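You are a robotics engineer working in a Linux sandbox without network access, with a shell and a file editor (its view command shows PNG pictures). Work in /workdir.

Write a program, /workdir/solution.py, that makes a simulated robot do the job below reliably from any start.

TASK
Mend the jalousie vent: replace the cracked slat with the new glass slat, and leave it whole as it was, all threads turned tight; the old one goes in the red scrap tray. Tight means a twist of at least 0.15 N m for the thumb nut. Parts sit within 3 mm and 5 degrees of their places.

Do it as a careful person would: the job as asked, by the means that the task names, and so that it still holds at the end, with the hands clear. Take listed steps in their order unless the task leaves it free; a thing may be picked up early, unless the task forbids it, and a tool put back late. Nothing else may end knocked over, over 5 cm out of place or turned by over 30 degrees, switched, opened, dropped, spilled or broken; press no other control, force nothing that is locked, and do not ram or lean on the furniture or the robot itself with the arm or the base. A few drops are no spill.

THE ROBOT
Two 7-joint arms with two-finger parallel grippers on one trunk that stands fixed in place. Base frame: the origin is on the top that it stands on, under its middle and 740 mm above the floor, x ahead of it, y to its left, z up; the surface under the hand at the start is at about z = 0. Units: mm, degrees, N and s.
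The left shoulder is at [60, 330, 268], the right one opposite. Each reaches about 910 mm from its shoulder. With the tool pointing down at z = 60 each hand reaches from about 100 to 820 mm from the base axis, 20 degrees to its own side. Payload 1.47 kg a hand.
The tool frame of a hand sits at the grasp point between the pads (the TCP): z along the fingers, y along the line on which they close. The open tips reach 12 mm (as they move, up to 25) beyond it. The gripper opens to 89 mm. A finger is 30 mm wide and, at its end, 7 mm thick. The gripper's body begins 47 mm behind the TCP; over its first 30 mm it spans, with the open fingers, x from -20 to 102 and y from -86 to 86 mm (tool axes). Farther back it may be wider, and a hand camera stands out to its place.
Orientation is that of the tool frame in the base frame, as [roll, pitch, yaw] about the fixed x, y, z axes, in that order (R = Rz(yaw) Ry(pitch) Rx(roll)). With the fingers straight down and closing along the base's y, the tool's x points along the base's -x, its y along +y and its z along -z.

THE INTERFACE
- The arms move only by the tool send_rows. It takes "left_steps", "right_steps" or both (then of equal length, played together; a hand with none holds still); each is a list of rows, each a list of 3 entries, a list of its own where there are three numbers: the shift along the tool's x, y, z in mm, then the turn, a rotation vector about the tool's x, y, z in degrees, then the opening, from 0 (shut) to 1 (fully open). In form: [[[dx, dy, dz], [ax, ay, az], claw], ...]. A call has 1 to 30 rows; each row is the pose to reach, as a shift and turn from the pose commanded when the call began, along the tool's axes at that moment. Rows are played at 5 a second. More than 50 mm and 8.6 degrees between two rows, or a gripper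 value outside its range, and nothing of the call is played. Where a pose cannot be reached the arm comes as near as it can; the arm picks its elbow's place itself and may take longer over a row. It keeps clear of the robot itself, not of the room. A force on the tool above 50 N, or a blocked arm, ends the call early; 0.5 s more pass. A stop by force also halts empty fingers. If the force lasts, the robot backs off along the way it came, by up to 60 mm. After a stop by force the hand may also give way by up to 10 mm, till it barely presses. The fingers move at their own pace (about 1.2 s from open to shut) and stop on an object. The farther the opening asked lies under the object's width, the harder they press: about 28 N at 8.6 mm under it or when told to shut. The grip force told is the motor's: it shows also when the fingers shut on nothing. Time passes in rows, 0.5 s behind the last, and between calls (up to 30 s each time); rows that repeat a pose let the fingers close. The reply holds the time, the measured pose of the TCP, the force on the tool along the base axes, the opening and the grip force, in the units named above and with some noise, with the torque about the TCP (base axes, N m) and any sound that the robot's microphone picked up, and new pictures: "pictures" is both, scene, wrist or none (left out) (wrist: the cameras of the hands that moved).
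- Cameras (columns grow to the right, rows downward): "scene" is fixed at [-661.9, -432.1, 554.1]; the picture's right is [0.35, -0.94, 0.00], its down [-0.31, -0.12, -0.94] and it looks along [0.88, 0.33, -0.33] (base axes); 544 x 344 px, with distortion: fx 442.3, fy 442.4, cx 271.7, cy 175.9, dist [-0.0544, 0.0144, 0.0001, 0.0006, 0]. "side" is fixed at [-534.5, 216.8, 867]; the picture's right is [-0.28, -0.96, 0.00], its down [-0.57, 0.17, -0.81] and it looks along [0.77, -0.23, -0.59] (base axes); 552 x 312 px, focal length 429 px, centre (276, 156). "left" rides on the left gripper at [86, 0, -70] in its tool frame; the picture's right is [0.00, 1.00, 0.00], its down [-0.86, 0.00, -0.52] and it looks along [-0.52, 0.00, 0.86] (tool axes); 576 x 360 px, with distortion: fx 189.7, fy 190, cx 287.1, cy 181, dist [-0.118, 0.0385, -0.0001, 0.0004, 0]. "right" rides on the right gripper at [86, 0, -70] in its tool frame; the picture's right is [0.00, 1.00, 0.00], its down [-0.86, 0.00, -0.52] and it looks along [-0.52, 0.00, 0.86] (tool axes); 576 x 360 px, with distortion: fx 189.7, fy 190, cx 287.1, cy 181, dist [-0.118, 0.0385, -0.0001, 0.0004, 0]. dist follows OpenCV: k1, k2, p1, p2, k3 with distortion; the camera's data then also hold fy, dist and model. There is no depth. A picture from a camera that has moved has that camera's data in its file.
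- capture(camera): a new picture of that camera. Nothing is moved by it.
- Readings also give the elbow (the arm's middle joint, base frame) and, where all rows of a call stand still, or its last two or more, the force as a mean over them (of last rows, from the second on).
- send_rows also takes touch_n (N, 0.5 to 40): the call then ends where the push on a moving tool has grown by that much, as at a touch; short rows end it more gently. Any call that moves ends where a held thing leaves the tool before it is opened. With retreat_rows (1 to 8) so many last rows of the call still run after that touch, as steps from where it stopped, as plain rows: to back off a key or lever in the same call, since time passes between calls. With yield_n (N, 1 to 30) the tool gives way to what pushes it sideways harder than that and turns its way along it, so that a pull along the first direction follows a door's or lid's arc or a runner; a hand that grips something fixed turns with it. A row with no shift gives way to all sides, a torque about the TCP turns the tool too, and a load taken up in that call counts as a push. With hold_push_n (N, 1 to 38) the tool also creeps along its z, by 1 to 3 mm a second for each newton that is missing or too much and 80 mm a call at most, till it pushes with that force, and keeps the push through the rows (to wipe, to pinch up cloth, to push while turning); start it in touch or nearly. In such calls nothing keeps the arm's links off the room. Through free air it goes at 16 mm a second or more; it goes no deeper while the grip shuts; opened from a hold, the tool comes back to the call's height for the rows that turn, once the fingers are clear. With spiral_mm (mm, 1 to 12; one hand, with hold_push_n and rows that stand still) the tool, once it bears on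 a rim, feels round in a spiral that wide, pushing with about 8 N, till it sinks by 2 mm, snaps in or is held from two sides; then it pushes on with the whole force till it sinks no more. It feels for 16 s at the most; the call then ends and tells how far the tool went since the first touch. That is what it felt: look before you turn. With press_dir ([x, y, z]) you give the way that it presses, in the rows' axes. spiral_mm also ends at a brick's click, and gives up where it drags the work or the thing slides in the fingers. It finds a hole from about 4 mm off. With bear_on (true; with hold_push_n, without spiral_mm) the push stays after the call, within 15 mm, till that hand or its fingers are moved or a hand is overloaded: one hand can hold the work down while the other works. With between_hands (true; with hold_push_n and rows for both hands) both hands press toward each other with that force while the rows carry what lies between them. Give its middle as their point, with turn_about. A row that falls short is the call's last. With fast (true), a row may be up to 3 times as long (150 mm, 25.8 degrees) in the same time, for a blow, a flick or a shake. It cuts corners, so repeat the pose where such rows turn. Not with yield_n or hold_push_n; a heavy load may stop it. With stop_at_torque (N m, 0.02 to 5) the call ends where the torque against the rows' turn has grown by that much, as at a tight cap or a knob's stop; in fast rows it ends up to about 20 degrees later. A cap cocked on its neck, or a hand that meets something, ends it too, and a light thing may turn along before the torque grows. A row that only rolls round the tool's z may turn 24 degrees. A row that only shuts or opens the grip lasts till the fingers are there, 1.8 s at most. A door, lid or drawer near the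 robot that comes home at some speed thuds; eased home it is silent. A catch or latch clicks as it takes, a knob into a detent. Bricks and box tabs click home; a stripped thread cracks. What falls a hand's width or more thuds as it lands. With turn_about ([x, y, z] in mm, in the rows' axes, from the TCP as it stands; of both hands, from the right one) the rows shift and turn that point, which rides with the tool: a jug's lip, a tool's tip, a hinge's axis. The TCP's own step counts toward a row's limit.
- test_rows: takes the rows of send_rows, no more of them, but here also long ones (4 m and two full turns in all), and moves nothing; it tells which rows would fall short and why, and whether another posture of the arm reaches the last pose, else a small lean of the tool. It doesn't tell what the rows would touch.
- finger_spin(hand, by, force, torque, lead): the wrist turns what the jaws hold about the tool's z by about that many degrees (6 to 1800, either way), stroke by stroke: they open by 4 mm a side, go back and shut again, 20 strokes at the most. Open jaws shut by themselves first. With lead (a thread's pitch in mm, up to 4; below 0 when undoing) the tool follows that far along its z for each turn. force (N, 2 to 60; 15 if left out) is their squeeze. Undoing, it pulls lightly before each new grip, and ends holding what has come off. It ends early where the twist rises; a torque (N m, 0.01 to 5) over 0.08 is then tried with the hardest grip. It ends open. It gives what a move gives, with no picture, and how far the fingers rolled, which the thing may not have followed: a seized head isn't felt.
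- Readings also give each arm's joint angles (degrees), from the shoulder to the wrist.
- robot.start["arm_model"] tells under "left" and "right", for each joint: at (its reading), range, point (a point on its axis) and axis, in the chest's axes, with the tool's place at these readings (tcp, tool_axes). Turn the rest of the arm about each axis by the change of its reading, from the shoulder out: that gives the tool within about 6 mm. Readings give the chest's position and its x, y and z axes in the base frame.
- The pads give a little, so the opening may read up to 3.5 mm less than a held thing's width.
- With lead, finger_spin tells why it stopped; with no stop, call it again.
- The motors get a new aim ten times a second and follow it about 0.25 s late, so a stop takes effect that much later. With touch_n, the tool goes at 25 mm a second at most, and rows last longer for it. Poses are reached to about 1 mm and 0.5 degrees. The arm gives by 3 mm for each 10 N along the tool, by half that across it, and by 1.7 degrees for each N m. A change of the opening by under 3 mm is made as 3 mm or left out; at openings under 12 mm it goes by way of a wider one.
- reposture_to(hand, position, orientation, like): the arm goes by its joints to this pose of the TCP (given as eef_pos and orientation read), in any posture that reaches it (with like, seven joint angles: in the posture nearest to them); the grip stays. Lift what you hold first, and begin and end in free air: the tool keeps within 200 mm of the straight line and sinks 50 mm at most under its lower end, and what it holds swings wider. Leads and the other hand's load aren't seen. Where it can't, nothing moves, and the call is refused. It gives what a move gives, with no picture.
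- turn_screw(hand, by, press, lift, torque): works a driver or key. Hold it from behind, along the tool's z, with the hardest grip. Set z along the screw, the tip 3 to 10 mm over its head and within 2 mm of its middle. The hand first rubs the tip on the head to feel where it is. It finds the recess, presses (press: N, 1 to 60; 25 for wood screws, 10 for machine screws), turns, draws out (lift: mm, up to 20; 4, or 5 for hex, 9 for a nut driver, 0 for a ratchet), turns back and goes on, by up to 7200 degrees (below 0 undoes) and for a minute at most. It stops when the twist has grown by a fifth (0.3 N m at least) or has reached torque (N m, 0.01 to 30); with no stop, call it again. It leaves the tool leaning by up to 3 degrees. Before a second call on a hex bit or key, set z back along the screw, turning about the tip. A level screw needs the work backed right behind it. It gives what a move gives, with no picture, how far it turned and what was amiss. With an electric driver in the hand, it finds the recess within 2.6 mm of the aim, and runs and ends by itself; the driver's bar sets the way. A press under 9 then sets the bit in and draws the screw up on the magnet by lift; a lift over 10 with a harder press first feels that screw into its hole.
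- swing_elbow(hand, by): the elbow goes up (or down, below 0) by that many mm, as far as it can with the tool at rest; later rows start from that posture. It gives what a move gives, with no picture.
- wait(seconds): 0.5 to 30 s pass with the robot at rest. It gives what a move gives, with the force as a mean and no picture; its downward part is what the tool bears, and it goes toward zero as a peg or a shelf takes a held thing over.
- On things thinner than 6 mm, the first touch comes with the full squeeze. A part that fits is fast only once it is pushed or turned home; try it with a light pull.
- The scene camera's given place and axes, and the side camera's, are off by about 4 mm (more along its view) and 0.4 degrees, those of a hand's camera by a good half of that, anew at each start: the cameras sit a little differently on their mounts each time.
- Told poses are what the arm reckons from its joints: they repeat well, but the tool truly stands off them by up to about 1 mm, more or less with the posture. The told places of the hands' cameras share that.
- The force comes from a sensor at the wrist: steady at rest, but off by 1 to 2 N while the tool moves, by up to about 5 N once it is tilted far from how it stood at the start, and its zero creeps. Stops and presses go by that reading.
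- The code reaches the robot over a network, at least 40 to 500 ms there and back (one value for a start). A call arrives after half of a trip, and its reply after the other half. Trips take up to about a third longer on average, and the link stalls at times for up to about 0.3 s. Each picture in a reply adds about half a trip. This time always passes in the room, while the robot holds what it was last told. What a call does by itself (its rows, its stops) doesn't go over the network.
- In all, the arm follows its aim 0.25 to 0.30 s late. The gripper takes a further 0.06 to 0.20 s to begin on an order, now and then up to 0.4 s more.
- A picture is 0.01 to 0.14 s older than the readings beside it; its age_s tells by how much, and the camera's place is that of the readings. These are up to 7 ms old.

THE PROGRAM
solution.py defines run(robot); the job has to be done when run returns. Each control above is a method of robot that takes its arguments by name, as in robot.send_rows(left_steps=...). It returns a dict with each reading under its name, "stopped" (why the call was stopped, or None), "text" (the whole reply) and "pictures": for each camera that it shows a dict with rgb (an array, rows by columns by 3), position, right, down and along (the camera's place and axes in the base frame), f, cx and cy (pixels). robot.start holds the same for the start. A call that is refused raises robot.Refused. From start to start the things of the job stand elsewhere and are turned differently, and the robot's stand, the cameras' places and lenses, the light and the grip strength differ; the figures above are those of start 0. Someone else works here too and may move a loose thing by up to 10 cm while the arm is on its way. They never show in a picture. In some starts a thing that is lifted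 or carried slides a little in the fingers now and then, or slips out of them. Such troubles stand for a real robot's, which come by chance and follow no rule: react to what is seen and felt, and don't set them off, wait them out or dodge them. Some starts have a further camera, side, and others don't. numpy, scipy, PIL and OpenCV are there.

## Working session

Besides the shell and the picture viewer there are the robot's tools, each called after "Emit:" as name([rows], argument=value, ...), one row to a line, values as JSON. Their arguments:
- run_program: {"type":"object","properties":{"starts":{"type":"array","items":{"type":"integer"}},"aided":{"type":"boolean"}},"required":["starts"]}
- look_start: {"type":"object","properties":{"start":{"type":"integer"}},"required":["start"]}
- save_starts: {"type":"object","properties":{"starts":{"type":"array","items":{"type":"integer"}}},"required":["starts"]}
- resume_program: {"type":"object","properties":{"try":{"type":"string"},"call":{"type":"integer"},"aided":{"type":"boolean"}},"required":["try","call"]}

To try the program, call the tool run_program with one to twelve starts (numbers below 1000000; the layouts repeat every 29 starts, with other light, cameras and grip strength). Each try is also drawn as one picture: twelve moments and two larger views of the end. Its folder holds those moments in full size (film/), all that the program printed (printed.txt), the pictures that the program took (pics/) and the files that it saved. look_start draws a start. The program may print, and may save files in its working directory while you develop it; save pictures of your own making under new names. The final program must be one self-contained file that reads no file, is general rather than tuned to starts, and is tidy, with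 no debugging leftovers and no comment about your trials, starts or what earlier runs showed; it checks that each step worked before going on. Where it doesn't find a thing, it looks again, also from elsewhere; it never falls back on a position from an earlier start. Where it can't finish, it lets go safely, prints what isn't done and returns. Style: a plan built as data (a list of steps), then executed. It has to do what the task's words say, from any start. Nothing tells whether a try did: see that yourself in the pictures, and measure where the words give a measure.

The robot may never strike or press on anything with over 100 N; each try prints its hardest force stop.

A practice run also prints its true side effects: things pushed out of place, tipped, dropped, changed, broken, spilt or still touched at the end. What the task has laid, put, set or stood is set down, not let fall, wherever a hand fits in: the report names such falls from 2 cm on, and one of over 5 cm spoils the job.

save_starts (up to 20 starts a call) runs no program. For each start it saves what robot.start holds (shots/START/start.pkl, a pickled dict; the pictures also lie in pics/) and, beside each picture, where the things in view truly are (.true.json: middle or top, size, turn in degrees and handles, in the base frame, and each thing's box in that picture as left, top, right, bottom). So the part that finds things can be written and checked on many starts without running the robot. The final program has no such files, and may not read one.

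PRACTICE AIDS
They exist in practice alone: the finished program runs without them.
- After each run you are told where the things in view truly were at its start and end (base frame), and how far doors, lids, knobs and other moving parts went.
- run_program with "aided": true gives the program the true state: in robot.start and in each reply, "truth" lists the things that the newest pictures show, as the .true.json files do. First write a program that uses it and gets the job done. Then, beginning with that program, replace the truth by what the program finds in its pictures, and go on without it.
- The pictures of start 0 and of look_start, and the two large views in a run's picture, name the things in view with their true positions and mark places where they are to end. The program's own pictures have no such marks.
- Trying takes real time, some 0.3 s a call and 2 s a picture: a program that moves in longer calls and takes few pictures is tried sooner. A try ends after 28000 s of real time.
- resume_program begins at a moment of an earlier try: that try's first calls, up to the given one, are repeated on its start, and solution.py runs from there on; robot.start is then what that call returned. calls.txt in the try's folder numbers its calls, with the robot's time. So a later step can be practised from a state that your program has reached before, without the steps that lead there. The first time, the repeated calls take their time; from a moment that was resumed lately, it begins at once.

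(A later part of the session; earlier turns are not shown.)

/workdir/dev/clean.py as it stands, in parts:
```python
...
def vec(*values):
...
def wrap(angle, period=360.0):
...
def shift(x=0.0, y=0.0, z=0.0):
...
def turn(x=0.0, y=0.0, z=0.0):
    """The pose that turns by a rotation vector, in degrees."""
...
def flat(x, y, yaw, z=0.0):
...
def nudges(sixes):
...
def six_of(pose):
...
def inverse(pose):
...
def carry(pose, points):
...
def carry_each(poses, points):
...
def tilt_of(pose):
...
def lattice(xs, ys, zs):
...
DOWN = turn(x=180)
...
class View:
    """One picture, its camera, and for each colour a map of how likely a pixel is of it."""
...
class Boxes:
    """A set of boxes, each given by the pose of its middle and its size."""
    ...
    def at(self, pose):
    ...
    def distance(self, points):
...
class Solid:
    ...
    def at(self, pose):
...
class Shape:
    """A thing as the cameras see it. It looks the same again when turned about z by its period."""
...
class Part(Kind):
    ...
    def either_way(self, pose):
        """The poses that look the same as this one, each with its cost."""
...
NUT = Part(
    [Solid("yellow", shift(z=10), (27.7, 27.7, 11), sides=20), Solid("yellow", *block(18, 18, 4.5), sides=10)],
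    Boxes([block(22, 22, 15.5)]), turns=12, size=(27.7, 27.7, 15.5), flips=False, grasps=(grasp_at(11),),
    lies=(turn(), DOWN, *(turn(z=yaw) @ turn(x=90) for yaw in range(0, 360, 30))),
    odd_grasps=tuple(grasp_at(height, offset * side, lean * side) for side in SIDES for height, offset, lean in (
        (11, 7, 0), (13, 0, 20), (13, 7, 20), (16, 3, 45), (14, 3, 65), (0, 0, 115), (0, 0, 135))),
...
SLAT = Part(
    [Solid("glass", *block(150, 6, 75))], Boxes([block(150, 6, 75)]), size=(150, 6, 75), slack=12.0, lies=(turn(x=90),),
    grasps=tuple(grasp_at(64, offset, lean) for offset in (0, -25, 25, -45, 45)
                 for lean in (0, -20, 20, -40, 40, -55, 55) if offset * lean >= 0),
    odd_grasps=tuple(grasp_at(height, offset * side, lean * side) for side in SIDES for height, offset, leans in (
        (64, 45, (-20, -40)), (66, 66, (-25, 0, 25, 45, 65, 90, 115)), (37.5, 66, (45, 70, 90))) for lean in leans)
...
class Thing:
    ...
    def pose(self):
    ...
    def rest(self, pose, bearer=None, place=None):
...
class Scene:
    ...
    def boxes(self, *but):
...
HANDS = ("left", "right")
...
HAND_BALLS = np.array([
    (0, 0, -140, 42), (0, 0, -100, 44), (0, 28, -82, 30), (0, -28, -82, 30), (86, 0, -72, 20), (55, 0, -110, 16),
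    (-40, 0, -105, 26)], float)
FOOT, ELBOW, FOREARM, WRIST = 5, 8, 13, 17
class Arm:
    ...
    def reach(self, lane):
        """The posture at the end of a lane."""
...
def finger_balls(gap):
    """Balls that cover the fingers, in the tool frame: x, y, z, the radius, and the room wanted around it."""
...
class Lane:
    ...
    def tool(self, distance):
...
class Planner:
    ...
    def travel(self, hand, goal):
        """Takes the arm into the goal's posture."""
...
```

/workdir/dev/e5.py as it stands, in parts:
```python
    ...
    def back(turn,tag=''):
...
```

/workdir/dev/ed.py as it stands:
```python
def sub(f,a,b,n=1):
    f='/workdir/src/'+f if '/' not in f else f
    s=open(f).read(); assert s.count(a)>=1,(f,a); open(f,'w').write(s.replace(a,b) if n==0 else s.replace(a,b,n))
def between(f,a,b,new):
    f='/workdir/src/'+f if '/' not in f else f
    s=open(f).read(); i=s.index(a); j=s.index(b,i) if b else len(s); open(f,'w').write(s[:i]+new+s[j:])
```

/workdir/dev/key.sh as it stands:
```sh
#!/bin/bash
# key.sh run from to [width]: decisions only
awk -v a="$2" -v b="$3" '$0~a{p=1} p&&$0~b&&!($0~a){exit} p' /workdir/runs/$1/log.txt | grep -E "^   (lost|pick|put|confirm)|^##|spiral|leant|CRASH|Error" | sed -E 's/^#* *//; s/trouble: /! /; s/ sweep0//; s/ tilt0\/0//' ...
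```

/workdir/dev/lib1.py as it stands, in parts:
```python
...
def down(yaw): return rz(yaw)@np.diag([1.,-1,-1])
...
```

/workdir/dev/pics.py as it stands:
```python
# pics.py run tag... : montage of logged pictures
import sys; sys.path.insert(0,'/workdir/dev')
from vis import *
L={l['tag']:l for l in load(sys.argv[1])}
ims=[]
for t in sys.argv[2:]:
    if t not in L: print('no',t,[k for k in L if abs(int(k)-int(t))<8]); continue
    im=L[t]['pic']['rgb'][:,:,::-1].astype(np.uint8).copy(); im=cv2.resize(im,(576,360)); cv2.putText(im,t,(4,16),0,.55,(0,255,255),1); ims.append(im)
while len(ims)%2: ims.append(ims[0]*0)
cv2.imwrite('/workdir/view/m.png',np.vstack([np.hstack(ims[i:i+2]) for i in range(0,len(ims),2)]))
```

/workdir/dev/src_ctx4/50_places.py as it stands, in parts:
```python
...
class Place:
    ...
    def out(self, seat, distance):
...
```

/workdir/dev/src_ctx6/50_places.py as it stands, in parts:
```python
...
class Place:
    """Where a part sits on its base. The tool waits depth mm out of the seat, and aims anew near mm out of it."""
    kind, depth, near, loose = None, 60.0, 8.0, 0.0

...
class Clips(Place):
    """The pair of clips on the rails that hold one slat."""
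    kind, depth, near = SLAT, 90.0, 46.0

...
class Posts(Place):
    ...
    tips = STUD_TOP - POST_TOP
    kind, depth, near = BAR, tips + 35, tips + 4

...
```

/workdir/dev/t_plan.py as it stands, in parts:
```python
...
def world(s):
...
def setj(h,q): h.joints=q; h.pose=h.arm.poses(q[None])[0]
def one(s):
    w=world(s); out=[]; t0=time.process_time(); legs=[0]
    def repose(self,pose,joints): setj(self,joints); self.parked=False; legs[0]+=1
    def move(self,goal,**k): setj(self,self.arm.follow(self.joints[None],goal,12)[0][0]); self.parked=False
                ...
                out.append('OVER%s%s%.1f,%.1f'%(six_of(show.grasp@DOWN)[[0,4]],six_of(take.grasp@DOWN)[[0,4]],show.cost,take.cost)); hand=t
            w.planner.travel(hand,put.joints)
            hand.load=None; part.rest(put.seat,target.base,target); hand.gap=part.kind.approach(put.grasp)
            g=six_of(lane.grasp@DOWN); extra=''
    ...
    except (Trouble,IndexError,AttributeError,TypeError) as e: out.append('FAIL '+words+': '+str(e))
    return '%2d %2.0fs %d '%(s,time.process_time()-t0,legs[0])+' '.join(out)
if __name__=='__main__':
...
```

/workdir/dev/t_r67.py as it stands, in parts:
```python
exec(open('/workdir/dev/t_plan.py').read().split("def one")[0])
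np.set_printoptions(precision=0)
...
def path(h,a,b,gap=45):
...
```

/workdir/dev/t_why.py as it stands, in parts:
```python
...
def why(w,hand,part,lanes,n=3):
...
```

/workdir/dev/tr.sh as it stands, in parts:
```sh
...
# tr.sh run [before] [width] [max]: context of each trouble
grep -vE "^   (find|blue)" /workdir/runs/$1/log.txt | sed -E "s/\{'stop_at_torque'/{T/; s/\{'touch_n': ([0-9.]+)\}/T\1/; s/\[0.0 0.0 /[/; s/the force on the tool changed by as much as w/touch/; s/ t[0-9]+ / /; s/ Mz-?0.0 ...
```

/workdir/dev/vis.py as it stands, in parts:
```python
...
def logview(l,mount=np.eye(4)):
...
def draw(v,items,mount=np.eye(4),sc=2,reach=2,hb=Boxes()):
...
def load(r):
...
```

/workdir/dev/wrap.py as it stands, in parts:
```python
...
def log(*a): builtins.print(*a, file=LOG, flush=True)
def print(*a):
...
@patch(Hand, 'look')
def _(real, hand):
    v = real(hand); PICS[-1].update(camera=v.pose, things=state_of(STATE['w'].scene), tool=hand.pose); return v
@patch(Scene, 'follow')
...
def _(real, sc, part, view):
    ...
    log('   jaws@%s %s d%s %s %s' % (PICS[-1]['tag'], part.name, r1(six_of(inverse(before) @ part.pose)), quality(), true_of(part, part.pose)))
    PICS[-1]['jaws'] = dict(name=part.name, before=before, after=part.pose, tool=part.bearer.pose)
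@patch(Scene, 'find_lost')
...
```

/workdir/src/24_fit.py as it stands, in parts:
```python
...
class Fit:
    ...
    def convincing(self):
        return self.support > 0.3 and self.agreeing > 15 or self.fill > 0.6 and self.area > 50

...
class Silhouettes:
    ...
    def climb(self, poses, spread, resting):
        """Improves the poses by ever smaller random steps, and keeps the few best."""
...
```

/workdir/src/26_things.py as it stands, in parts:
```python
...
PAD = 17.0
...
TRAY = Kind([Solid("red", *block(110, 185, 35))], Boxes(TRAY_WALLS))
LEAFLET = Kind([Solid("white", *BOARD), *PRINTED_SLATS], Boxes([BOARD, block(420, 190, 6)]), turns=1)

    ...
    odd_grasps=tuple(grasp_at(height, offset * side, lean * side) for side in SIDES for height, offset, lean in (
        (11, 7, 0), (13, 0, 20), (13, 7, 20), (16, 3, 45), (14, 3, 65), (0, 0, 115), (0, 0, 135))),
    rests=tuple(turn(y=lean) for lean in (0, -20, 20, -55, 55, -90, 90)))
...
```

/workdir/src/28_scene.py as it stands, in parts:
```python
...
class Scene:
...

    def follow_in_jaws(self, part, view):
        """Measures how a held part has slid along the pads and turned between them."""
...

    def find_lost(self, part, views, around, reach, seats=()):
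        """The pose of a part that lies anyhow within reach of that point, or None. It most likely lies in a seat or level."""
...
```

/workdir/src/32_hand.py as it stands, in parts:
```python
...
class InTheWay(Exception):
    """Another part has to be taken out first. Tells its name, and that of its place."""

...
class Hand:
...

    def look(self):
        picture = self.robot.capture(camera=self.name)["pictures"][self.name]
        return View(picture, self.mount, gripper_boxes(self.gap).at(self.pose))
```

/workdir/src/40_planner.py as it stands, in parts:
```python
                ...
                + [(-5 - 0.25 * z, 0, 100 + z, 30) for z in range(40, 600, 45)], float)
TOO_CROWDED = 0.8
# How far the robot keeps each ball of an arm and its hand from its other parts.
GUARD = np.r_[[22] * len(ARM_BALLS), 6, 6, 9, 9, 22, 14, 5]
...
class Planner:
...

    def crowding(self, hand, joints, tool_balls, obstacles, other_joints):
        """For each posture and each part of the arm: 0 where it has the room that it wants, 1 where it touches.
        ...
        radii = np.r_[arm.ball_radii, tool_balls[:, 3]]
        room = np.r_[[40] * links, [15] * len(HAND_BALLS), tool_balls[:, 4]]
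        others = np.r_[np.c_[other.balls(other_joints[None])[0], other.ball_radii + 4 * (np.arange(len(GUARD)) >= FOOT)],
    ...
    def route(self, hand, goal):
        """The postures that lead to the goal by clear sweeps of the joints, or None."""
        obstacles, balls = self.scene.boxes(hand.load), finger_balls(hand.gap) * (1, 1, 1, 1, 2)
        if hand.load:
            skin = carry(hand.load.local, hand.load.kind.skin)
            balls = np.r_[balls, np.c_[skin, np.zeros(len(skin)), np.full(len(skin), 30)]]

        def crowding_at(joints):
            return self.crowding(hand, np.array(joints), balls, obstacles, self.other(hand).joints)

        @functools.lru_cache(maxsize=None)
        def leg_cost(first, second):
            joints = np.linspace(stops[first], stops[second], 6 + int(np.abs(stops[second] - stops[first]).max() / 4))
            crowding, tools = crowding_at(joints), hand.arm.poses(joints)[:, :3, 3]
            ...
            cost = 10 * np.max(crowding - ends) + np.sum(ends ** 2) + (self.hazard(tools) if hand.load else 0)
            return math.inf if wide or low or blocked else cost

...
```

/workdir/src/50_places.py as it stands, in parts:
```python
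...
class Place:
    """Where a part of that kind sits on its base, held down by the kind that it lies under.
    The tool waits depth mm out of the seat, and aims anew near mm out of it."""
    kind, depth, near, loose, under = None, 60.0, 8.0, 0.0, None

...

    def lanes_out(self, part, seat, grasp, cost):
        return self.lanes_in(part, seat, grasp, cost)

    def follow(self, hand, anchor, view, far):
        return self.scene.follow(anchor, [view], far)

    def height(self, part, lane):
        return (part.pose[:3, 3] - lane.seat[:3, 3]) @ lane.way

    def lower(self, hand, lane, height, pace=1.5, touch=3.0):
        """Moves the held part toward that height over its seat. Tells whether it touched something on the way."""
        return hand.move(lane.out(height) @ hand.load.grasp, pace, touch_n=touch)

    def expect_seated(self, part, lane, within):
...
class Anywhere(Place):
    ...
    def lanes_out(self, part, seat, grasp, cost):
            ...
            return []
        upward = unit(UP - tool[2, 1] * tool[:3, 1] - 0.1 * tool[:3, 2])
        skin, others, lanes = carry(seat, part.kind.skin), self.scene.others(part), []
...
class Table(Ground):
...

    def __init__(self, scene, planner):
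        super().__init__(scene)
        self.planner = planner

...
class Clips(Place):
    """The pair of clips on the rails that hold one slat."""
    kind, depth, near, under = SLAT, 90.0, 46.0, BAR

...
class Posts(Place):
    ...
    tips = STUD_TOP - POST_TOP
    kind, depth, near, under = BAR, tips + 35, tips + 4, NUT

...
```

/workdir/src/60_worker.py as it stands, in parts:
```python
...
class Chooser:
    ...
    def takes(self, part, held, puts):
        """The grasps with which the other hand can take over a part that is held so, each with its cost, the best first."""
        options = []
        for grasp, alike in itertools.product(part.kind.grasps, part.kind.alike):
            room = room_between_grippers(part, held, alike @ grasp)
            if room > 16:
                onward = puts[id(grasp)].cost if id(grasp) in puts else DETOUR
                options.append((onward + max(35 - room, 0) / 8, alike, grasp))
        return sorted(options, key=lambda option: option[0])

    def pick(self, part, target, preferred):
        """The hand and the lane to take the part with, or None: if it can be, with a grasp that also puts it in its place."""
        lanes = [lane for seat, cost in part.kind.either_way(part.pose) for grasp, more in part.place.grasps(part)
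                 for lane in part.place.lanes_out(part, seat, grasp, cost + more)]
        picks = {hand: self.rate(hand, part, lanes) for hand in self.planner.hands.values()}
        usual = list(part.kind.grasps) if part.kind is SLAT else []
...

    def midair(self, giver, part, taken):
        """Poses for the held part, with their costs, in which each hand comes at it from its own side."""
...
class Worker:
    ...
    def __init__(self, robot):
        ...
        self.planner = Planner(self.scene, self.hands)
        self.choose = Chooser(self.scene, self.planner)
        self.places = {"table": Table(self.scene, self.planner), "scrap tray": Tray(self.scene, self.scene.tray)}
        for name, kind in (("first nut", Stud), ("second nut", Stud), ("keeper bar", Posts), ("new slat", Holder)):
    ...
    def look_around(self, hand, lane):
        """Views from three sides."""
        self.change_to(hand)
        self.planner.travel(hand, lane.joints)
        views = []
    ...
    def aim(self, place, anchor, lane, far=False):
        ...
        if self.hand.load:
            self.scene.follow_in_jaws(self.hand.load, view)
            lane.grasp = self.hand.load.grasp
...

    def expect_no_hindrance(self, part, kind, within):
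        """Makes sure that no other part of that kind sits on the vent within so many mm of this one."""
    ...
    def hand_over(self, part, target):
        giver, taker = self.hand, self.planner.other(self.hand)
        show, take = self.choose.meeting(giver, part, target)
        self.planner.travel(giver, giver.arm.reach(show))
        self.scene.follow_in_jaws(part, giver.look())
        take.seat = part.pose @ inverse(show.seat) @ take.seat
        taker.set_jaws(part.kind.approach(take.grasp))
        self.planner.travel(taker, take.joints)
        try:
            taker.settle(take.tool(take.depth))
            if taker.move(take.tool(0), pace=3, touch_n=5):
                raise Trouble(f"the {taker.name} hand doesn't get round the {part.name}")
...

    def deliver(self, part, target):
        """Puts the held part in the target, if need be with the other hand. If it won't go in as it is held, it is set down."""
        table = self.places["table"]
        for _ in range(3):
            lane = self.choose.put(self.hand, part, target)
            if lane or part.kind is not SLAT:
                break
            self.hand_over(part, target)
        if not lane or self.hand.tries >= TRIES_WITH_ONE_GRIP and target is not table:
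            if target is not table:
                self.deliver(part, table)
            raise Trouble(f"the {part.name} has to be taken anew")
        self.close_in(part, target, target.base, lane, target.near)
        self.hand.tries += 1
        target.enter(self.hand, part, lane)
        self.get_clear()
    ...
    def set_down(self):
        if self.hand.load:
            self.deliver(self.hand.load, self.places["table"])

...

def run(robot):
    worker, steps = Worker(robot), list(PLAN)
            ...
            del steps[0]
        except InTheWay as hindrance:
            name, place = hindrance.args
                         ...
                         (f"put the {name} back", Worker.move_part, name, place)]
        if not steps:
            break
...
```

```bash
cd /workdir; python3 - <<'E'
import sys; sys.path.insert(0,'dev')
from ed import *
sub('40_planner.py','def crowding(self, hand, joints, tool_balls, obstacles, other_joints):','def crowding(self, hand, joints, tool_balls, obstacles, other_joints, least_room=0.0):')
sub('40_planner.py',"room = np.r_[[40] * links, [15] * len(HAND_BALLS), tool_balls[:, 4]]","room = np.maximum(np.r_[[40] * links, [15] * len(HAND_BALLS), tool_balls[:, 4]], least_room)")
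sub('40_planner.py','''        obstacles, balls = self.scene.boxes(hand.load), finger_balls(hand.gap) * (1, 1, 1, 1, 2)
        if hand.load:
            skin = carry(hand.load.local, hand.load.kind.skin)
            balls = np.r_[balls, np.c_[skin, np.zeros(len(skin)), np.full(len(skin), 30)]]
''','''        obstacles, balls = self.scene.boxes(hand.load), finger_balls(hand.gap)
        if hand.load:
            balls = np.r_[balls, np.pad(carry(hand.load.local, hand.load.kind.skin), ((0, 0), (0, 2)))]
''')
sub('40_planner.py',"obstacles, self.other(hand).joints)\n","obstacles, self.other(hand).joints, ROOM_IN_TRANSIT)\n")
between('40_planner.py',"            joints = np.linspace(stops[first]","            return math.inf if wide",'''            joints = np.linspace(stops[first], stops[second], 8 + int(np.abs(stops[second] - stops[first]).max() / 2.5))
            crowding, tools = crowding_at(joints), hand.arm.poses(joints)[:, :3, 3]
            wide = np.linalg.norm(tools - np.linspace(tools[0], tools[-1], len(tools)), axis=1).max() > 170
            low = tools[:, 2].min() < tools[[0, -1], 2].min() - 35
            ends = crowding[[0, -1]]
            blocked = np.any(crowding > np.maximum(0.6, ends.max(axis=0) + np.r_[np.full(ends.shape[1] - 1, 0.05), 0.1]))
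            fading = np.linalg.norm(tools[:, None] - tools[[0, -1]], axis=2)[..., None] / (3 * ROOM_IN_TRANSIT)
            cost = 10 * np.max(crowding - np.maximum(ends - fading, 0).max(axis=1)) + 2 * (first > 1) * ends[0].max() ** 2
            cost += self.hazard(tools) if hand.load else 0
''')
sub('40_planner.py',"TOO_CROWDED = 0.8\n","TOO_CROWDED, ROOM_IN_TRANSIT = 0.8, 55.0\n")
sub('26_things.py',"Boxes([BOARD, block(420, 190, 6)]), turns=1)","Boxes([(BOARD[0], BOARD[1] + (24, 36, 20)), block(420, 190, 6)]), turns=1)")
s=open('dev/t_plan.py').read()
s=s.replace("def repose(self,pose,joints): setj(self,joints);","""near=[999,999]
    def repose(self,pose,joints):
        J=np.linspace(self.joints,joints,50); b=finger_balls(self.gap)[:,:4]
        if self.load: b=np.r_[b,np.pad(carry(self.load.local,self.load.kind.skin),((0,0),(0,1)))]
        P=np.concatenate([self.arm.balls(J),carry_each(self.arm.poses(J),b[:,:3])],1); R=np.r_[self.arm.ball_radii,b[:,3]]
        if w.scene.leaflet.pose is not None: near[0]=min(near[0],(Boxes([BOARD]).at(w.scene.leaflet.pose).distance(P)-R)[:,FOOT:].min())
        near[1]=min(near[1],(w.scene.boxes(self.load,w.scene.leaflet).distance(P)-R)[8:-8,FOOT:].min())
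        setj(self,joints);""").replace("return '%2d %2.0fs %d '%(s,time.process_time()-t0,legs[0])","return '%2d %2.0fs %d n%.0f/%.0f '%(s,time.process_time()-t0,legs[0],*near)")
open('dev/t_plan.py','w').write(s)
E
grep -n "leaflet\|LEAFLET" src/*.py | grep -v "^src/60" | cut -c1-150; ./build.sh dev; (timeout 575 python3 dev/t_plan.py > /tmp/plan.txt 2>&1; awk '{printf "%s %s %s %s; ",$1,$2,$3,$4}' /tmp/plan.txt; grep FAIL /tmp/plan.txt | cut -c1-200)
```

```text
src/26_things.py:81:LEAFLET = Kind([Solid("white", *BOARD), *PRINTED_SLATS], Boxes([(BOARD[0], BOARD[1] + (24, 36, 20)), block(420, 190, 6)]), turns=1
src/28_scene.py:18:        self.tray, self.leaflet = Thing("scrap tray", TRAY), Thing("leaflet", LEAFLET)
src/28_scene.py:20:        self.things = [self.frame, self.tray, self.leaflet, self.holder, *self.slats,
src/28_scene.py:62:        for thing in (self.frame, self.tray, self.leaflet, self.holder):
2044 solution.py
smoke ok
0 26s 39 n101/26; 1 49s 50 n40/27; 2 23s 49 n44/30; 3 16s 18 n57/23; 4 38s 52 n52/25; 5 22s 44 n45/24; 6 23s 47 n45/27; 7 25s 42 n73/24; 8 15s 20 n77/36; 9 22s 46 n51/21; 10 25s 42 n63/26; 11 24s 47 n57/40; 12 21s 40 n55/26; 13 37s 43 n53/29; 14 27s 43 n78/38; 15 25s 37 n92/26; 16 26s 41 n76/30; 17 22s 51 n45/24; 18 24s 34 n999/27; 19 26s 48 n40/40; 20 25s 48 n76/25; 21 24s 38 n77/40; 22 22s 49 n58/37; 23 21s 44 n58/26; 24 26s 42 n50/29; 25 26s 43 n100/29; 26 36s 44 n55/24; 27 25s 39 n65/24; 28 26s 40 n83/28;  3 16s 18 n57/23 v0.8 v0.0 L1/1 L1/2 FAIL take the keeper bar off: there is no clear way for the left arm
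 8 15s 20 n77/36 v2.9 v0.0 L1/1 L1/2 FAIL take the keeper bar off: there is no clear way for the left arm
```

```bash
cd /workdir && for r in 94 92 90 88; do echo == $r; awk '/lay the cracked/{p=1} p' runs/019_start$r/log.txt | grep -E "^   (jaws|pick|confirm)|FORCED" | head -7 | cut -c1-135; done
```

```text
== 94
   pick cracked slat from Clips by right cost0.1 grasp[-31 0 80 -0 -20 -0] way[0.4 -0.3 0.9] sweep0
## FORCED DROP cracked slat [551.1 -97.3 157.8]
   pick cracked slat from Anywhere by left cost6.9 grasp[71 -15 38 88 20 20] way[-0.5 0.0 0.9] sweep0
   confirm@211 cracked slat d[0.9 0.6 -0.4 -0.1 0.3 0.0] s0.43 n50 f1.00 a3309 err[-0.1 0.5 1.0 31.3] tilt63/117
   confirm@214 cracked slat d[-0.7 -0.8 0.0 -0.7 0.0 -0.4] s0.39 n46 f1.00 a3061 err[0.5 1.7 -0.7 32.2] tilt64/117
   pick cracked slat from Anywhere by left cost7.2 grasp[71 -15 38 88 20 20] way[-0.5 0.0 0.9] sweep0
   confirm@243 cracked slat d[0.2 -0.1 0.1 -0.2 0.3 -0.4] s0.40 n47 f1.00 a3538 err[-0.1 1.2 -0.2 32.5] tilt64/116
== 92
   pick cracked slat from Clips by right cost0.7 grasp[25 0 81 -0 0 0] way[0.3 -0.4 0.9] sweep0
   pick cracked slat from Anywhere by right cost0.6 grasp[-25 0 81 -0 0 0] way[0.3 -0.4 0.9] sweep0
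   confirm@266 cracked slat d[-0.1 0.2 -0.5 -0.2 1.7 -0.2] s0.88 n70 f1.00 a1730 err[-0.5 -1.5 -0.4 4.2] tilt32/32
   confirm@269 cracked slat d[-0.3 0.2 0.2 -0.3 1.9 -0.3] s0.75 n60 f0.98 a1921 err[-0.1 -1.7 0.2 4.0] tilt32/32
   pick cracked slat from Anywhere by left cost8.1 grasp[71 -15 38 88 20 20] way[-0.5 0.2 0.8] sweep0
   confirm@300 cracked slat d[-0.3 0.3 0.3 0.0 0.1 -0.3] s0.32 n32 f1.00 a2074 err[0.5 -0.0 0.3 25.5] tilt56/124
   confirm@303 cracked slat d[-0.7 -0.3 0.8 -0.3 0.1 -0.1] s0.43 n45 f1.00 a2126 err[0.6 0.3 -0.4 25.3] tilt56/124
== 90
   pick cracked slat from Clips by right cost0.2 grasp[6 0 80 -0 20 0] way[0.3 -0.4 0.9] sweep0
## FORCED DROP cracked slat [367.5 -226.7 154.3]
   pick cracked slat from Anywhere by left cost6.5 grasp[71 -15 38 88 20 20] way[0.0 0.5 0.9] sweep0
   confirm@254 cracked slat d[-0.8 0.1 1.3 -0.5 0.0 0.2] s0.43 n50 f1.00 a3332 err[0.3 0.8 0.5 -32.3] tilt63/117
   confirm@257 cracked slat d[0.8 -0.5 0.8 -0.6 0.2 0.2] s0.38 n45 f0.99 a2848 err[-1.0 -0.2 -0.3 -32.1] tilt63/117
   jaws@267 cracked slat d[-0.0 -0.0 0.0 0.0 -0.0 -0.0] s0.00 n0 f-0.96 a-26 NO err[-13.6 9.7 22.3 -26.0] tilt53/127
   jaws@290 cracked slat d[-0.0 -0.0 0.0 -0.0 0.0 -0.0] s0.00 n0 f-0.95 a-19 NO err[-13.8 9.5 23.0 -27.9] tilt53/127
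== 88
   pick cracked slat from Clips by right cost0.0 grasp[6 0 80 -0 20 0] way[0.5 -0.1 0.9] sweep0
## FORCED DROP cracked slat [560.2 -27.4 110.6]
   pick cracked slat from Anywhere by left cost6.4 grasp[71 -15 38 88 20 20] way[-0.4 -0.2 0.9] sweep0
   confirm@221 cracked slat d[-0.5 -0.1 -0.0 -0.3 0.0 0.1] s0.47 n55 f1.00 a3111 err[-0.4 0.5 0.1 31.6] tilt63/63
   confirm@224 cracked slat d[-1.5 -0.2 -0.3 -0.6 -0.2 0.4] s0.45 n53 f0.99 a2736 err[-0.8 1.4 -0.4 31.9] tilt63/63
   jaws@234 cracked slat d[-0.0 0.0 0.0 0.0 -0.0 0.0] s0.16 n16 f-0.35 a-525 NO err[-5.8 14.4 12.4 -30.7] tilt135/135
   jaws@249 cracked slat d[0.0 -0.0 0.0 -0.0 -0.0 -0.0] s0.25 n25 f-0.49 a-1002 NO err[-14.5 10.8 13.8 -33.9] tilt135/135
```

```bash
cd /workdir && awk '/lay the cracked/{p=1} p' runs/019_start94/log.txt | grep -E "^   (jaws|lost)" | head -6 | cut -c1-135; python3 - <<'E'
import sys; sys.path.insert(0,'/workdir/dev')
from vis import *
L=load('019_start94'); D={l['tag']:l for l in L}; ims=[]
for t in ('211','214'):
    l=D[t]; ims.append(draw(logview(l),[(Shape(SLAT.solids),l['fits'][-1]['pose'])],sc=1))
print(np.round(D['211']['fits'][-1]['pose'],2),[t for t in D['211']['truth'] if t['name']=='cracked slat'][0])
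J=[l for l in L if l.get('jaws') and l['jaws']['name']=='cracked slat'][:2]
for l in J: ims.append(draw(logview(l),[(Shape(SLAT.solids),l['jaws']['after'])],sc=1))
cv2.imwrite('view/m.png',np.vstack([np.hstack(ims[:2]),np.hstack(ims[2:])]))
E
```

```text
   lost@201 cracked slat [525.3 -91.4 44.1 69.1] s0.25 n65 f0.77 a4561 err[0.3 1.6 0.1 31.1] tilt63/118
   lost@208 cracked slat [525.2 -91.8 43.9 -111.0] s0.31 n169 f0.95 a5188 err[0.2 1.2 -0.1 31.0] tilt63/117
   lost@234 cracked slat [523.9 -90.2 43.5 -108.9] s0.20 n54 f0.86 a6726 err[-0.1 1.8 -0.5 32.1] tilt64/117
   lost@241 cracked slat [524.1 -90.5 43.7 -109.0] s0.23 n136 f0.73 a4925 err[0.1 1.5 -0.3 32.0] tilt64/117
   jaws@256 cracked slat d[-1.1 -2.0 0.0 -0.0 0.0 1.1] s0.35 n36 f-0.38 a-599 err[-11.1 17.2 16.5 -31.1] tilt135/134
   jaws@277 cracked slat d[-0.1 -3.0 0.0 -0.0 0.0 2.4] s0.34 n34 f-0.42 a-727 err[-12.4 18.3 20.4 -34.1] tilt134/134
[[ -0.33  -0.35  -0.88 557.72]
 [ -0.88   0.45   0.16 -98.42]
 [  0.33   0.82  -0.46  62.14]
 [  0.     0.     0.     1.  ]] {'name': 'cracked slat', 'centre': [525.0, -93.0, 44.0], 'size': [6.0, 150.0, 75.0], 'yaw': -52.0, 'tilt': 63, 'foot_top_z': [0.0, 89.0]}
```

View /workdir/view/m.png

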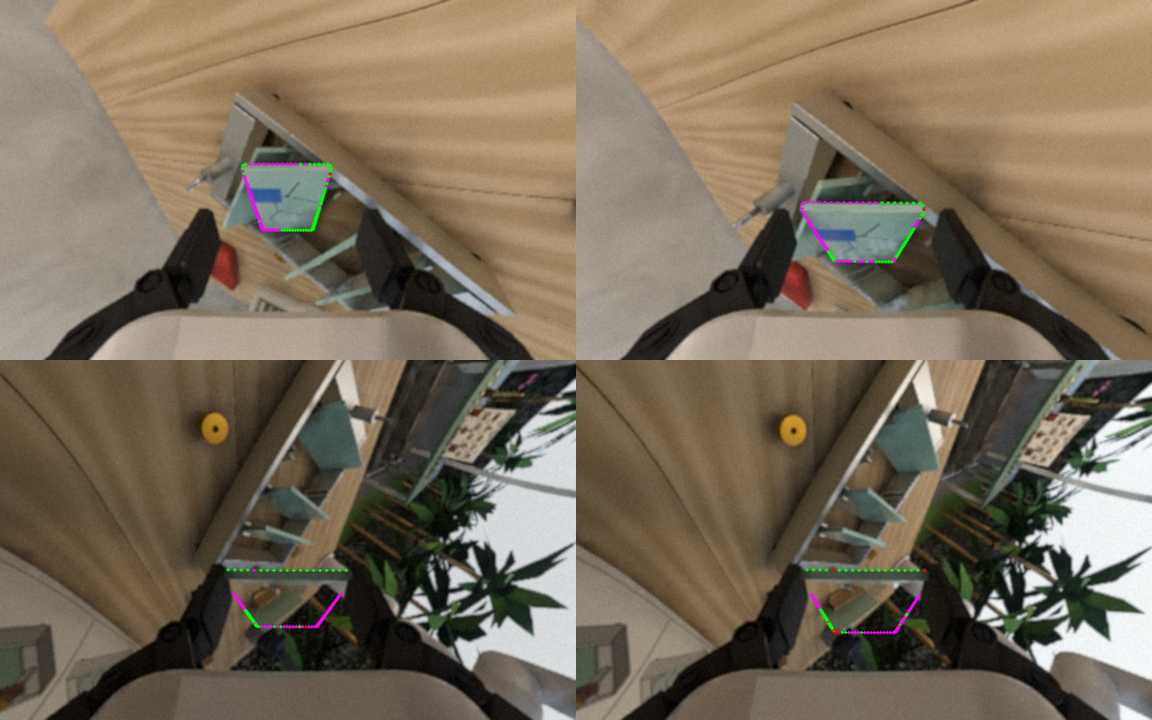

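```bash
cd /workdir; echo == 91; dev/key.sh 019_start91 "FORCED" "zzzz" 120 | head -14; echo == 89; dev/key.sh 019_start89 "FORCED" "zzzz" 120 | grep -v confirm | head -16; echo == 92;  grep -m1 -B7 -A1 "is caught" runs/019_start92/log.txt | sed -E "s/\{'touch_n': ([0-9.]+)\}/T\1/; s/ Mz-?0.0[0-9]//; s/ t[0-9]+ / /" | cut -c1-110
```

```text
== 91
FORCED DROP second nut [619.9 11.3 99.6]
! the second nut slipped out of the fingers
lost@150 second nut [586.8 42.2 7.4 129.6] s0.61 n177 f1.00 a379 
lost@157 second nut [586.9 42.0 8.0 -56.6] s0.45 n307 f1.00 a475 
pick second nut from Anywhere by left cost6.2 grasp[12 0 -12 -0 135 0] way[-0.6 0.3 0.7]
confirm@159 second nut d[0.2 0.6 0.7 -0.3 0.0 0.1] s0.60 n47 f0.99 a270 
confirm@162 second nut d[0.2 0.8 0.4 -0.1 0.0 0.1] s0.55 n50 f0.79 a190 
put second nut in Table None
! the second nut has to be taken anew
put second nut in Table None
! the second nut has to be taken anew
put second nut in Table None
! the second nut has to be taken anew
put second nut in Table None
== 89
FORCED DROP new slat [495.2 -190.1 118.2]
! the new slat slipped out of the fingers
lost@250 new slat [471.1 -172.6 30.9 51.4] s0.36 n80 f0.84 a5962 err[0.1 -2.6 6.9 0.4] tilt53/124
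lost@257 new slat [473.4 -165.6 26.5 -128.8] s0.26 n111 f0.79 a5423 err[2.4 4.4 2.5 0.2] tilt53/52
pick None
lay the slat 4 aside
pick slat 4 from Clips by right cost0.1 grasp[-25 0 81 -0 0 0] way[0.4 -0.3 0.9]
put slat 4 in Table cost3.2 seat[287.6 -329.2 5.3 141.0] tilt50
lost@291 slat 4 [310.2 -299.7 1.6 -38.0] s0.97 n342 f0.98 a11722 err[0.2 1.3 -1.4 -0.0] tilt90/90
lost@298 slat 4 [310.0 -299.7 2.5 141.9] s0.88 n624 f0.97 a11252 err[0.0 1.3 -0.5 -0.1] tilt90/90
fit the new slat
lost@309 new slat [469.0 -171.0 25.6 51.1] s0.31 n109 f0.65 a8000 err[-2.0 -1.0 1.6 0.1] tilt53/53
lost@316 new slat [469.0 -170.9 24.4 51.1] s0.32 n211 f0.64 a6696 err[-2.0 -0.9 0.4 0.1] tilt53/53
pick None
! neither hand can take the new slat
lost@328 new slat [474.6 -168.0 28.3 -128.8] s0.27 n80 f0.58 a6391 NO err[3.6 2.0 4.3 0.2] tilt53/128
== 92
73 l 11x[-0.0 -0.0 1.4][0 0 240] -> [338.1 -49.8 126.8] F[0.1 -0.1 -0.7] g38.1  
74 l 11x[0.0 0.0 -0.7][0 0 -240] -> [338.2 -50.2 127.1] F[0.2 0.0 -0.6] g27.9  
75 l 2x[0.0 0.0 -1.5] -> [337.8 -49.9 129.2] F[0.0 0.2 -1.2] g27.9  
76 l 5x[-0.1 0.5 -4.9] T4-> [338.4 -50.3 133.9] F[0.1 -0.2 -0.9] g27.9  
77 l 9x[-0.1 0.1 -35.6] T7-> [338.2 -50.1 134.1] F[-0.4 0.9 -1.6] g27.9 STOP the force on the tool changed by 
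78 l 1x[-0.1 0.3 0.2] T9-> [338.2 -49.9 134.1] F[-0.7 3.6 0.4] g27.9  
79 l 1x[0.0 0.0 0.0] -> [338.5 -51.2 134.0] F[0.1 0.0 -1.0] g46.0  
##   trouble: the left hand is caught
80 l 9x[-0.3 -0.0 -35.5] T7-> [338.2 -50.9 169.6] F[0.3 -0.1 -1.0] g46.0  
```

```bash
cd /workdir && cat > dev/t_state.py <<'E'
exec(open('/workdir/dev/t_why.py').read().split("if __name__")[0])
def state(run,tag):
    """Worker with the things as logged at that picture."""
    w=world(int(run.split('start')[1])%29); l=[l for l in pickle.load(open(f'runs/{run}/log.pkl','rb')) if l['tag']==str(tag)][0]
    sc=w.scene; by={t.name:t for t in sc.things}; by.update(w.hands)
    for h in w.hands.values(): setj(h,vec(*l['read'][h.name+'_joint angles'])); h.gap=l['read'][h.name+'_finger_gap']
    for t,(n,local,b) in zip(sc.things,l['things']):
        t.local,t.bearer=local,by.get(b)
        if b is None and isinstance(t.kind,Part): t.place=Anywhere(sc)
        if b in HANDS: w.hand=by[b]; w.hand.load=t
    return w,l
def picks(part): return [lane for seat,cost in part.kind.either_way(part.pose) for grasp,_ in part.place.grasps(part) for lane in part.place.lanes_out(part,seat,grasp,cost)]
E
cat > /tmp/a.py <<'E'
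exec(open('/workdir/dev/t_state.py').read())
w,l=state('019_start91',162); part=w.scene['second nut']; T=w.places['table']; hand=w.hands['left']
for g in NUT.odd_grasps[5:7]:
    lanes=[x for seat,c in T.seats(hand,part) for x in T.lanes_in(part,seat,g,c)]
    print(six_of(g@DOWN),len(lanes),{(round(tilt_of(x.seat)),round(x.seat[2,3]),round(tilt_of(x.tool(0)@DOWN))) for x in lanes})
    why(w,hand,part,lanes,2)
w,l=state('019_start89',328); part=w.scene['new slat']; part.rest(flat(471,-170,-39,24)@turn(y=53)@turn(z=90)@inverse(SLAT.middle),None,Anywhere(w.scene))
print(six_of(inverse(w.scene.frame.pose)@part.pose@SLAT.middle))
for h in w.hands.values(): why(w,h,part,picks(part),3)
E
python3 /tmp/a.py; python3 dev/pics.py 019_start89 312 316
```

```text
[ -15.    0.   -7.   -0. -115.   -0.] 600 {(90, 11, 25), (55, 13, 60)}
left crowd 0.00 ball 5/43 strain 0.00 miss 0.0 sweep 0 [  35.   17.   -9.  124.   44.   39. -106.] [ -15. -115.]
left crowd 0.00 ball 5/43 strain 0.00 miss 0.0 sweep 0 [  45.   21.  -29.  119.   49.   49. -115.] [ -15. -115.]
[ -12.    0.  -12.   -0. -135.   -0.] 300 {(90, 14, 45)}
left crowd 0.00 ball 5/43 strain 0.00 miss 0.0 sweep 0 [  33.   68.   53.   63.   -9.   87. -115.] [ -12. -135.]
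left crowd 0.00 ball 5/43 strain 0.00 miss 0.0 sweep 0 [  36.   64.   45.   64.   -1.   87. -119.] [ -12. -135.]
[45. -1. 24. 41. 41. 83.]
left crowd 2.84 ball 39/43 strain 0.84 miss 0.0 sweep 0 [ 61.  29. -27. 117. -85. -11.   1.] [-64.   0.]
left crowd 2.84 ball 39/43 strain 0.84 miss 0.0 sweep 0 [ 61.  29. -27. 117. -85. -11.   1.] [-64.   0.]
left crowd 2.84 ball 28/43 strain 0.83 miss 0.0 sweep 0 [ 61.  26. -18. 130. -13. -12. 112.] [64.  0.]
right crowd 2.06 ball 34/43 strain 1.13 miss 0.0 sweep 0 [-21.  66.  45.  62.   0.  98. 144.] [-66.   0.]
right crowd 2.06 ball 34/43 strain 1.13 miss 0.0 sweep 0 [-21.  66.  45.  62.   0.  98. 144.] [-66.   0.]
right crowd 2.06 ball 34/43 strain 1.46 miss 0.0 sweep 0 [-25.  70.  54.  62.  -8.  98. 148.] [-66.   0.]
```

View /workdir/view/m.png

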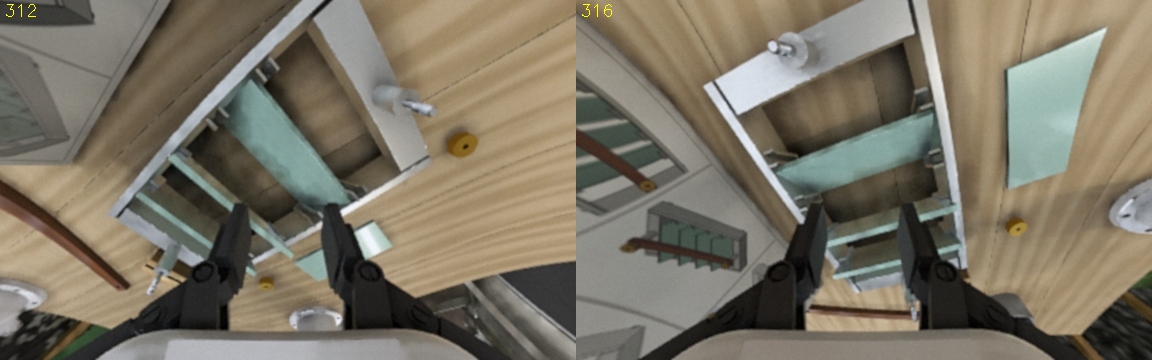

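```bash
cd /workdir && python3 - <<'E'
import sys; sys.path.insert(0,'dev')
from ed import *
# nut grasps
sub('26_things.py',"(14, 3, 65), (0, 0, 115), (0, 0, 135))),","(14, 3, 65), (0, 0, 115), (0, 0, 125), (1, 0, 150))),")
# skewed grasps
between('50_places.py','    def lanes_out(self, part, seat, grasp, cost):\n        tool = seat @ grasp','        upward =','''    def lanes_out(self, part, seat, grasp, cost):
        """The jaws may also come at a slat's faces more steeply than it lies, and line it up as they shut."""
        pads, lanes = grasp @ shift(z=PAD), self.ways_out(part, seat, grasp, cost)
        if lanes and part.kind.width(grasp) < 10:
            skewed = min((seat @ pads @ turn(x=14 * side) @ inverse(pads) for side in SIDES), key=lambda pose: (pose @ grasp)[2, 2])
            lanes += self.ways_out(part, skewed, grasp, cost + 4)
        return lanes

    def ways_out(self, part, seat, grasp, cost):
        tool = seat @ grasp
        if tool[2, 2] > 0:
            return []
''')
sub('50_places.py','''    """Where a part of that kind sits on its base, held down by the kind that it lies under.
    The tool waits depth mm out of the seat, and aims anew near mm out of it."""
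    kind, depth, near, loose, under = None, 60.0, 8.0, 0.0, None''','''    """Where a part sits on its base. The tool waits depth mm out of the seat, and aims anew near mm out of it."""
    kind, depth, near, loose = None, 60.0, 8.0, 0.0''')
sub('50_places.py',"kind, depth, near, under = SLAT, 90.0, 46.0, BAR","kind, depth, near = SLAT, 90.0, 46.0")
sub('50_places.py',"kind, depth, near, under = BAR, tips + 35, tips + 4, NUT","kind, depth, near = BAR, tips + 35, tips + 4")
# in-jaws
between('28_scene.py','    def follow_in_jaws','    def find_lost','''    def follow_in_jaws(self, part, views):
        """Measures how a held part has slid along the pads, and if that doesn't fit, how far it has swung between them."""
        pads = part.bearer.pose @ shift(z=PAD)
        grip = inverse(pads) @ part.pose
        silhouettes = self.silhouettes(part, Shape([solid.at(grip) for solid in part.kind.solids]), views, pads[:3, 3])
        found = silhouettes.best_fit([pads @ shift(x=along) for along in (0, -16, -8, 8, 16)], IN_JAWS)
        if found.fill < 0.5:
            seeds = pads @ nudges(lattice((-10, 0, 10), (-8, 0, 8), range(-60, 61, 6)) @ np.eye(6)[[0, 2, 4]])
            found = silhouettes.best_fit([found.pose] + silhouettes.climb(seeds, vec(6, 0, 4, 0, 6, 0), resting=False), IN_JAWS)
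        if found.convincing:
            part.rest(found.pose @ grip, part.bearer)

''')
sub('24_fit.py',"return self.support > 0.3 and self.agreeing > 15 or","return self.support > 0.3 and self.agreeing > 15 and self.fill >= 0 or")
sub('60_worker.py',"self.scene.follow_in_jaws(self.hand.load, view)","self.scene.follow_in_jaws(self.hand.load, [view])")
between('60_worker.py',"        self.planner.travel(giver, giver.arm.reach(show))","            taker.settle(take.tool(take.depth))",'''        self.planner.travel(giver, giver.arm.reach(show))
        giver.tries += 1
        taker.set_jaws(part.kind.approach(take.grasp))
        self.planner.travel(taker, take.joints)
        try:
            self.scene.follow_in_jaws(part, [giver.look(taker), taker.look(giver)])
            take.seat = part.pose @ inverse(show.seat) @ take.seat
''')
sub('32_hand.py','''    def look(self):
        picture = self.robot.capture(camera=self.name)["pictures"][self.name]
        return View(picture, self.mount, gripper_boxes(self.gap).at(self.pose))''','''    def look(self, *other_hands):
        picture = self.robot.capture(camera=self.name)["pictures"][self.name]
        return View(picture, self.mount, sum((gripper_boxes(hand.gap).at(hand.pose) for hand in (self, *other_hands)), Boxes()))''')
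between('60_worker.py','    def deliver(self','        self.close_in(part, target, target.base','''    def deliver(self, part, target):
        """Puts the held part in the target, if need be with the other hand. If it won't go in as it is held, it is set down."""
        self.scene.follow_in_jaws(part, [self.hand.look()])
        if self.hand.tries >= TRIES_WITH_ONE_GRIP and target is not self.table:
            self.set_down()
            raise Trouble(f"the {part.name} has to be taken anew")
        for _ in range(3):
            lane = self.choose.put(self.hand, part, target)
            if lane or part.kind is not SLAT:
                break
            self.hand_over(part, target)
        if not lane:
            self.hand.tries = TRIES_WITH_ONE_GRIP
            raise Trouble(f"the {part.name} can't be put there as it is held")
''')
sub('60_worker.py','''        giver, taker = self.hand, self.planner.other(self.hand)
        show, take''','''        giver, taker = self.hand, self.planner.other(self.hand)
        giver.tries += 1
        show, take''')
sub('60_worker.py','''        self.planner.travel(giver, giver.arm.reach(show))
        giver.tries += 1
''','''        self.planner.travel(giver, giver.arm.reach(show))
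''')
sub('60_worker.py','''self.deliver(self.hand.load, self.places["table"])''','''self.deliver(self.hand.load, self.table)''')
sub('60_worker.py','''        self.choose = Chooser(self.scene, self.planner)
        self.places = {"table": Table(self.scene, self.planner), ''','''        self.table = Table(self.scene, self.planner)
        self.choose = Chooser(self.scene, self.planner, self.table)
        self.places = {"table": self.table, ''')
sub('60_worker.py','''    def __init__(self, scene, planner):
        self.scene, self.planner = scene, planner
''','''    def __init__(self, scene, planner, table):
        self.scene, self.planner, self.table = scene, planner, table
''')
between('60_worker.py','''        options = []
        for hand, lane in ((hand, lane) for hand, own in picks''','''    def midair''','''        options = []
        for hand, lane in ((hand, lane) for hand, own in picks.items() for lane in own):
            cost = lane.cost + 0.5 * (hand is not preferred) + abs((lane.grasp @ shift(z=PAD))[0, 3]) / 20 + tilt_of(lane.grasp @ DOWN) / 60
            if id(lane.grasp) in puts[hand]:
                options.append((cost + puts[hand][id(lane.grasp)].cost, hand, lane))
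            elif part.kind is SLAT:
                takes = self.takes(part, lane.grasp, puts[self.planner.other(hand)])
                options.append((cost + DETOUR / 2 + (takes[0][0] if takes else 2 * DETOUR), hand, lane))
        if not options:
            return None if target is self.table else self.pick(part, self.table, preferred)
        return min(options, key=lambda option: option[0])[1:]

''')
sub('60_worker.py','''        """The hand and the lane to take the part with, or None: if it can be, with a grasp that also puts it in its place."""''',
'''        """The hand and the lane to take the part with, or None. The grasp has to serve for the target, or else for the table."""''')
between('60_worker.py','    def expect_no_hindrance','        self.change_to(hand)\n        hand.set_jaws','''    def hindrances(self, part):
        """What has to come off the vent to get at a part that lies by one of its slats, each with the name of its place."""
        seated = [(other, name) for name, place in self.places.items() for other in self.scene.things
                  if other.place is place and other.bearer is self.scene.frame and other is not part]
        skin = carry(part.pose, part.kind.skin)
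        gap, slat = min(((SLAT.body.at(other.pose).distance(skin).min(), (other.name, name))
                         for other, name in seated if other.kind is SLAT), default=(math.inf, None))
        return [(other.name, name) for kind in (NUT, BAR) for other, name in seated if other.kind is kind] + [slat] if gap < 30 else []

    def fetch(self, part, target):
        choice = self.choose.pick(part, target, self.hand)
        if not choice:
            hindrances = self.hindrances(part)
            raise InTheWay(part.name, hindrances) if hindrances else Trouble(f"neither hand can take the {part.name}")
        hand, lane = choice
''')
sub('32_hand.py','''    """Another part has to be taken out first. Tells its name, and that of its place."""''','''    """To get at a part, others have to be taken off first."""''')
between('60_worker.py','        except InTheWay as hindrance','        if not steps:','''        except InTheWay as blocked:
            steps[:1] = detour(steps[0], *blocked.args)
''')
sub('60_worker.py','def run(robot):','''def detour(step, part, hindrances):
    """The steps that lay the hindrances aside, do the step and put them back. A nut waits on the table till they are back."""
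    def aside(name):
        return f"lay the {name} aside", Worker.move_part, name, "table"

    clearing = [aside(name) for name, _ in hindrances]
    restoring = [(f"put the {name} back", Worker.move_part, name, place) for name, place in reversed(hindrances)]
    return clearing + ([aside(part)] + restoring + [step] if len(hindrances) > 1 else [step] + restoring)


def run(robot):''')
w='/workdir/dev/wrap.py'
sub(w,"def _(real, hand):\n    v = real(hand);","def _(real, hand, *o):\n    v = real(hand, *o);")
sub(w,"PICS[-1]['jaws'] = dict(","PICS[-1]['jaws'] = dict(n=len(view), ")
s=open('dev/t_plan.py').read()
s=s.replace("            w.planner.travel(hand,put.joints)\n","""            for k in range(6):
                try: w.planner.travel(hand,put.joints); break
                except Trouble:
                    if k==5: raise
                    out.append('retry'); put=w.choose.put(hand,part,target)
            w.planner.shunned.clear()
""")
open('dev/t_plan.py','w').write(s)
E
./build.sh dev; cat > /tmp/a.py <<'E'
exec(open('/workdir/dev/t_state.py').read())
def show(w,part,target):
    t0=time.time(); r=w.choose.pick(part,target,w.hand); print(r and (r[0].name,round(r[1].cost,1),six_of(r[1].grasp@DOWN),r[1].way.round(1).tolist(),round(tilt_of(r[1].seat))),'%.0fs'%(time.time()-t0))
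w,l=state('019_start91',162); part=w.scene['second nut']; show(w,part,w.table); show(w,part,w.places["second nut's seat"])
w,l=state('019_start89',328); part=w.scene['new slat']; part.rest(flat(471,-170,-39,24)@turn(y=53)@turn(z=90)@inverse(SLAT.middle),None,Anywhere(w.scene)); show(w,part,w.places["cracked slat's seat"])
E
python3 /tmp/a.py; python3 dev/t_plan.py 3 8 | cut -c1-170
```

```text
2063 solution.py
smoke ok
('right', np.float64(6.4), array([ 14.,   0., -10.,  -0., 125.,   0.]), [-0.7, 0.4, 0.6], 179) 3s
('right', np.float64(6.4), array([ 14.,   0., -10.,  -0., 125.,   0.]), [-0.7, 0.4, 0.6], 179) 3s
('right', np.float64(4.7), array([31.,  0., 80., -0., 20.,  0.]), [0.6, -0.3, 0.8], 40) 2s
 3 36s 42 n42/23 v0.8 v0.0 L1/1 L1/2 retry retry L0/8 R0/0b52 R0/0s70 L3/0 L0/1 FAIL tighten the second thumb nut: there is no clear way for the left arm
 8 34s 20 n77/36 v2.9 v0.0 L1/1 L1/2 retry retry retry retry retry FAIL take the keeper bar off: there is no clear way for the left arm
```

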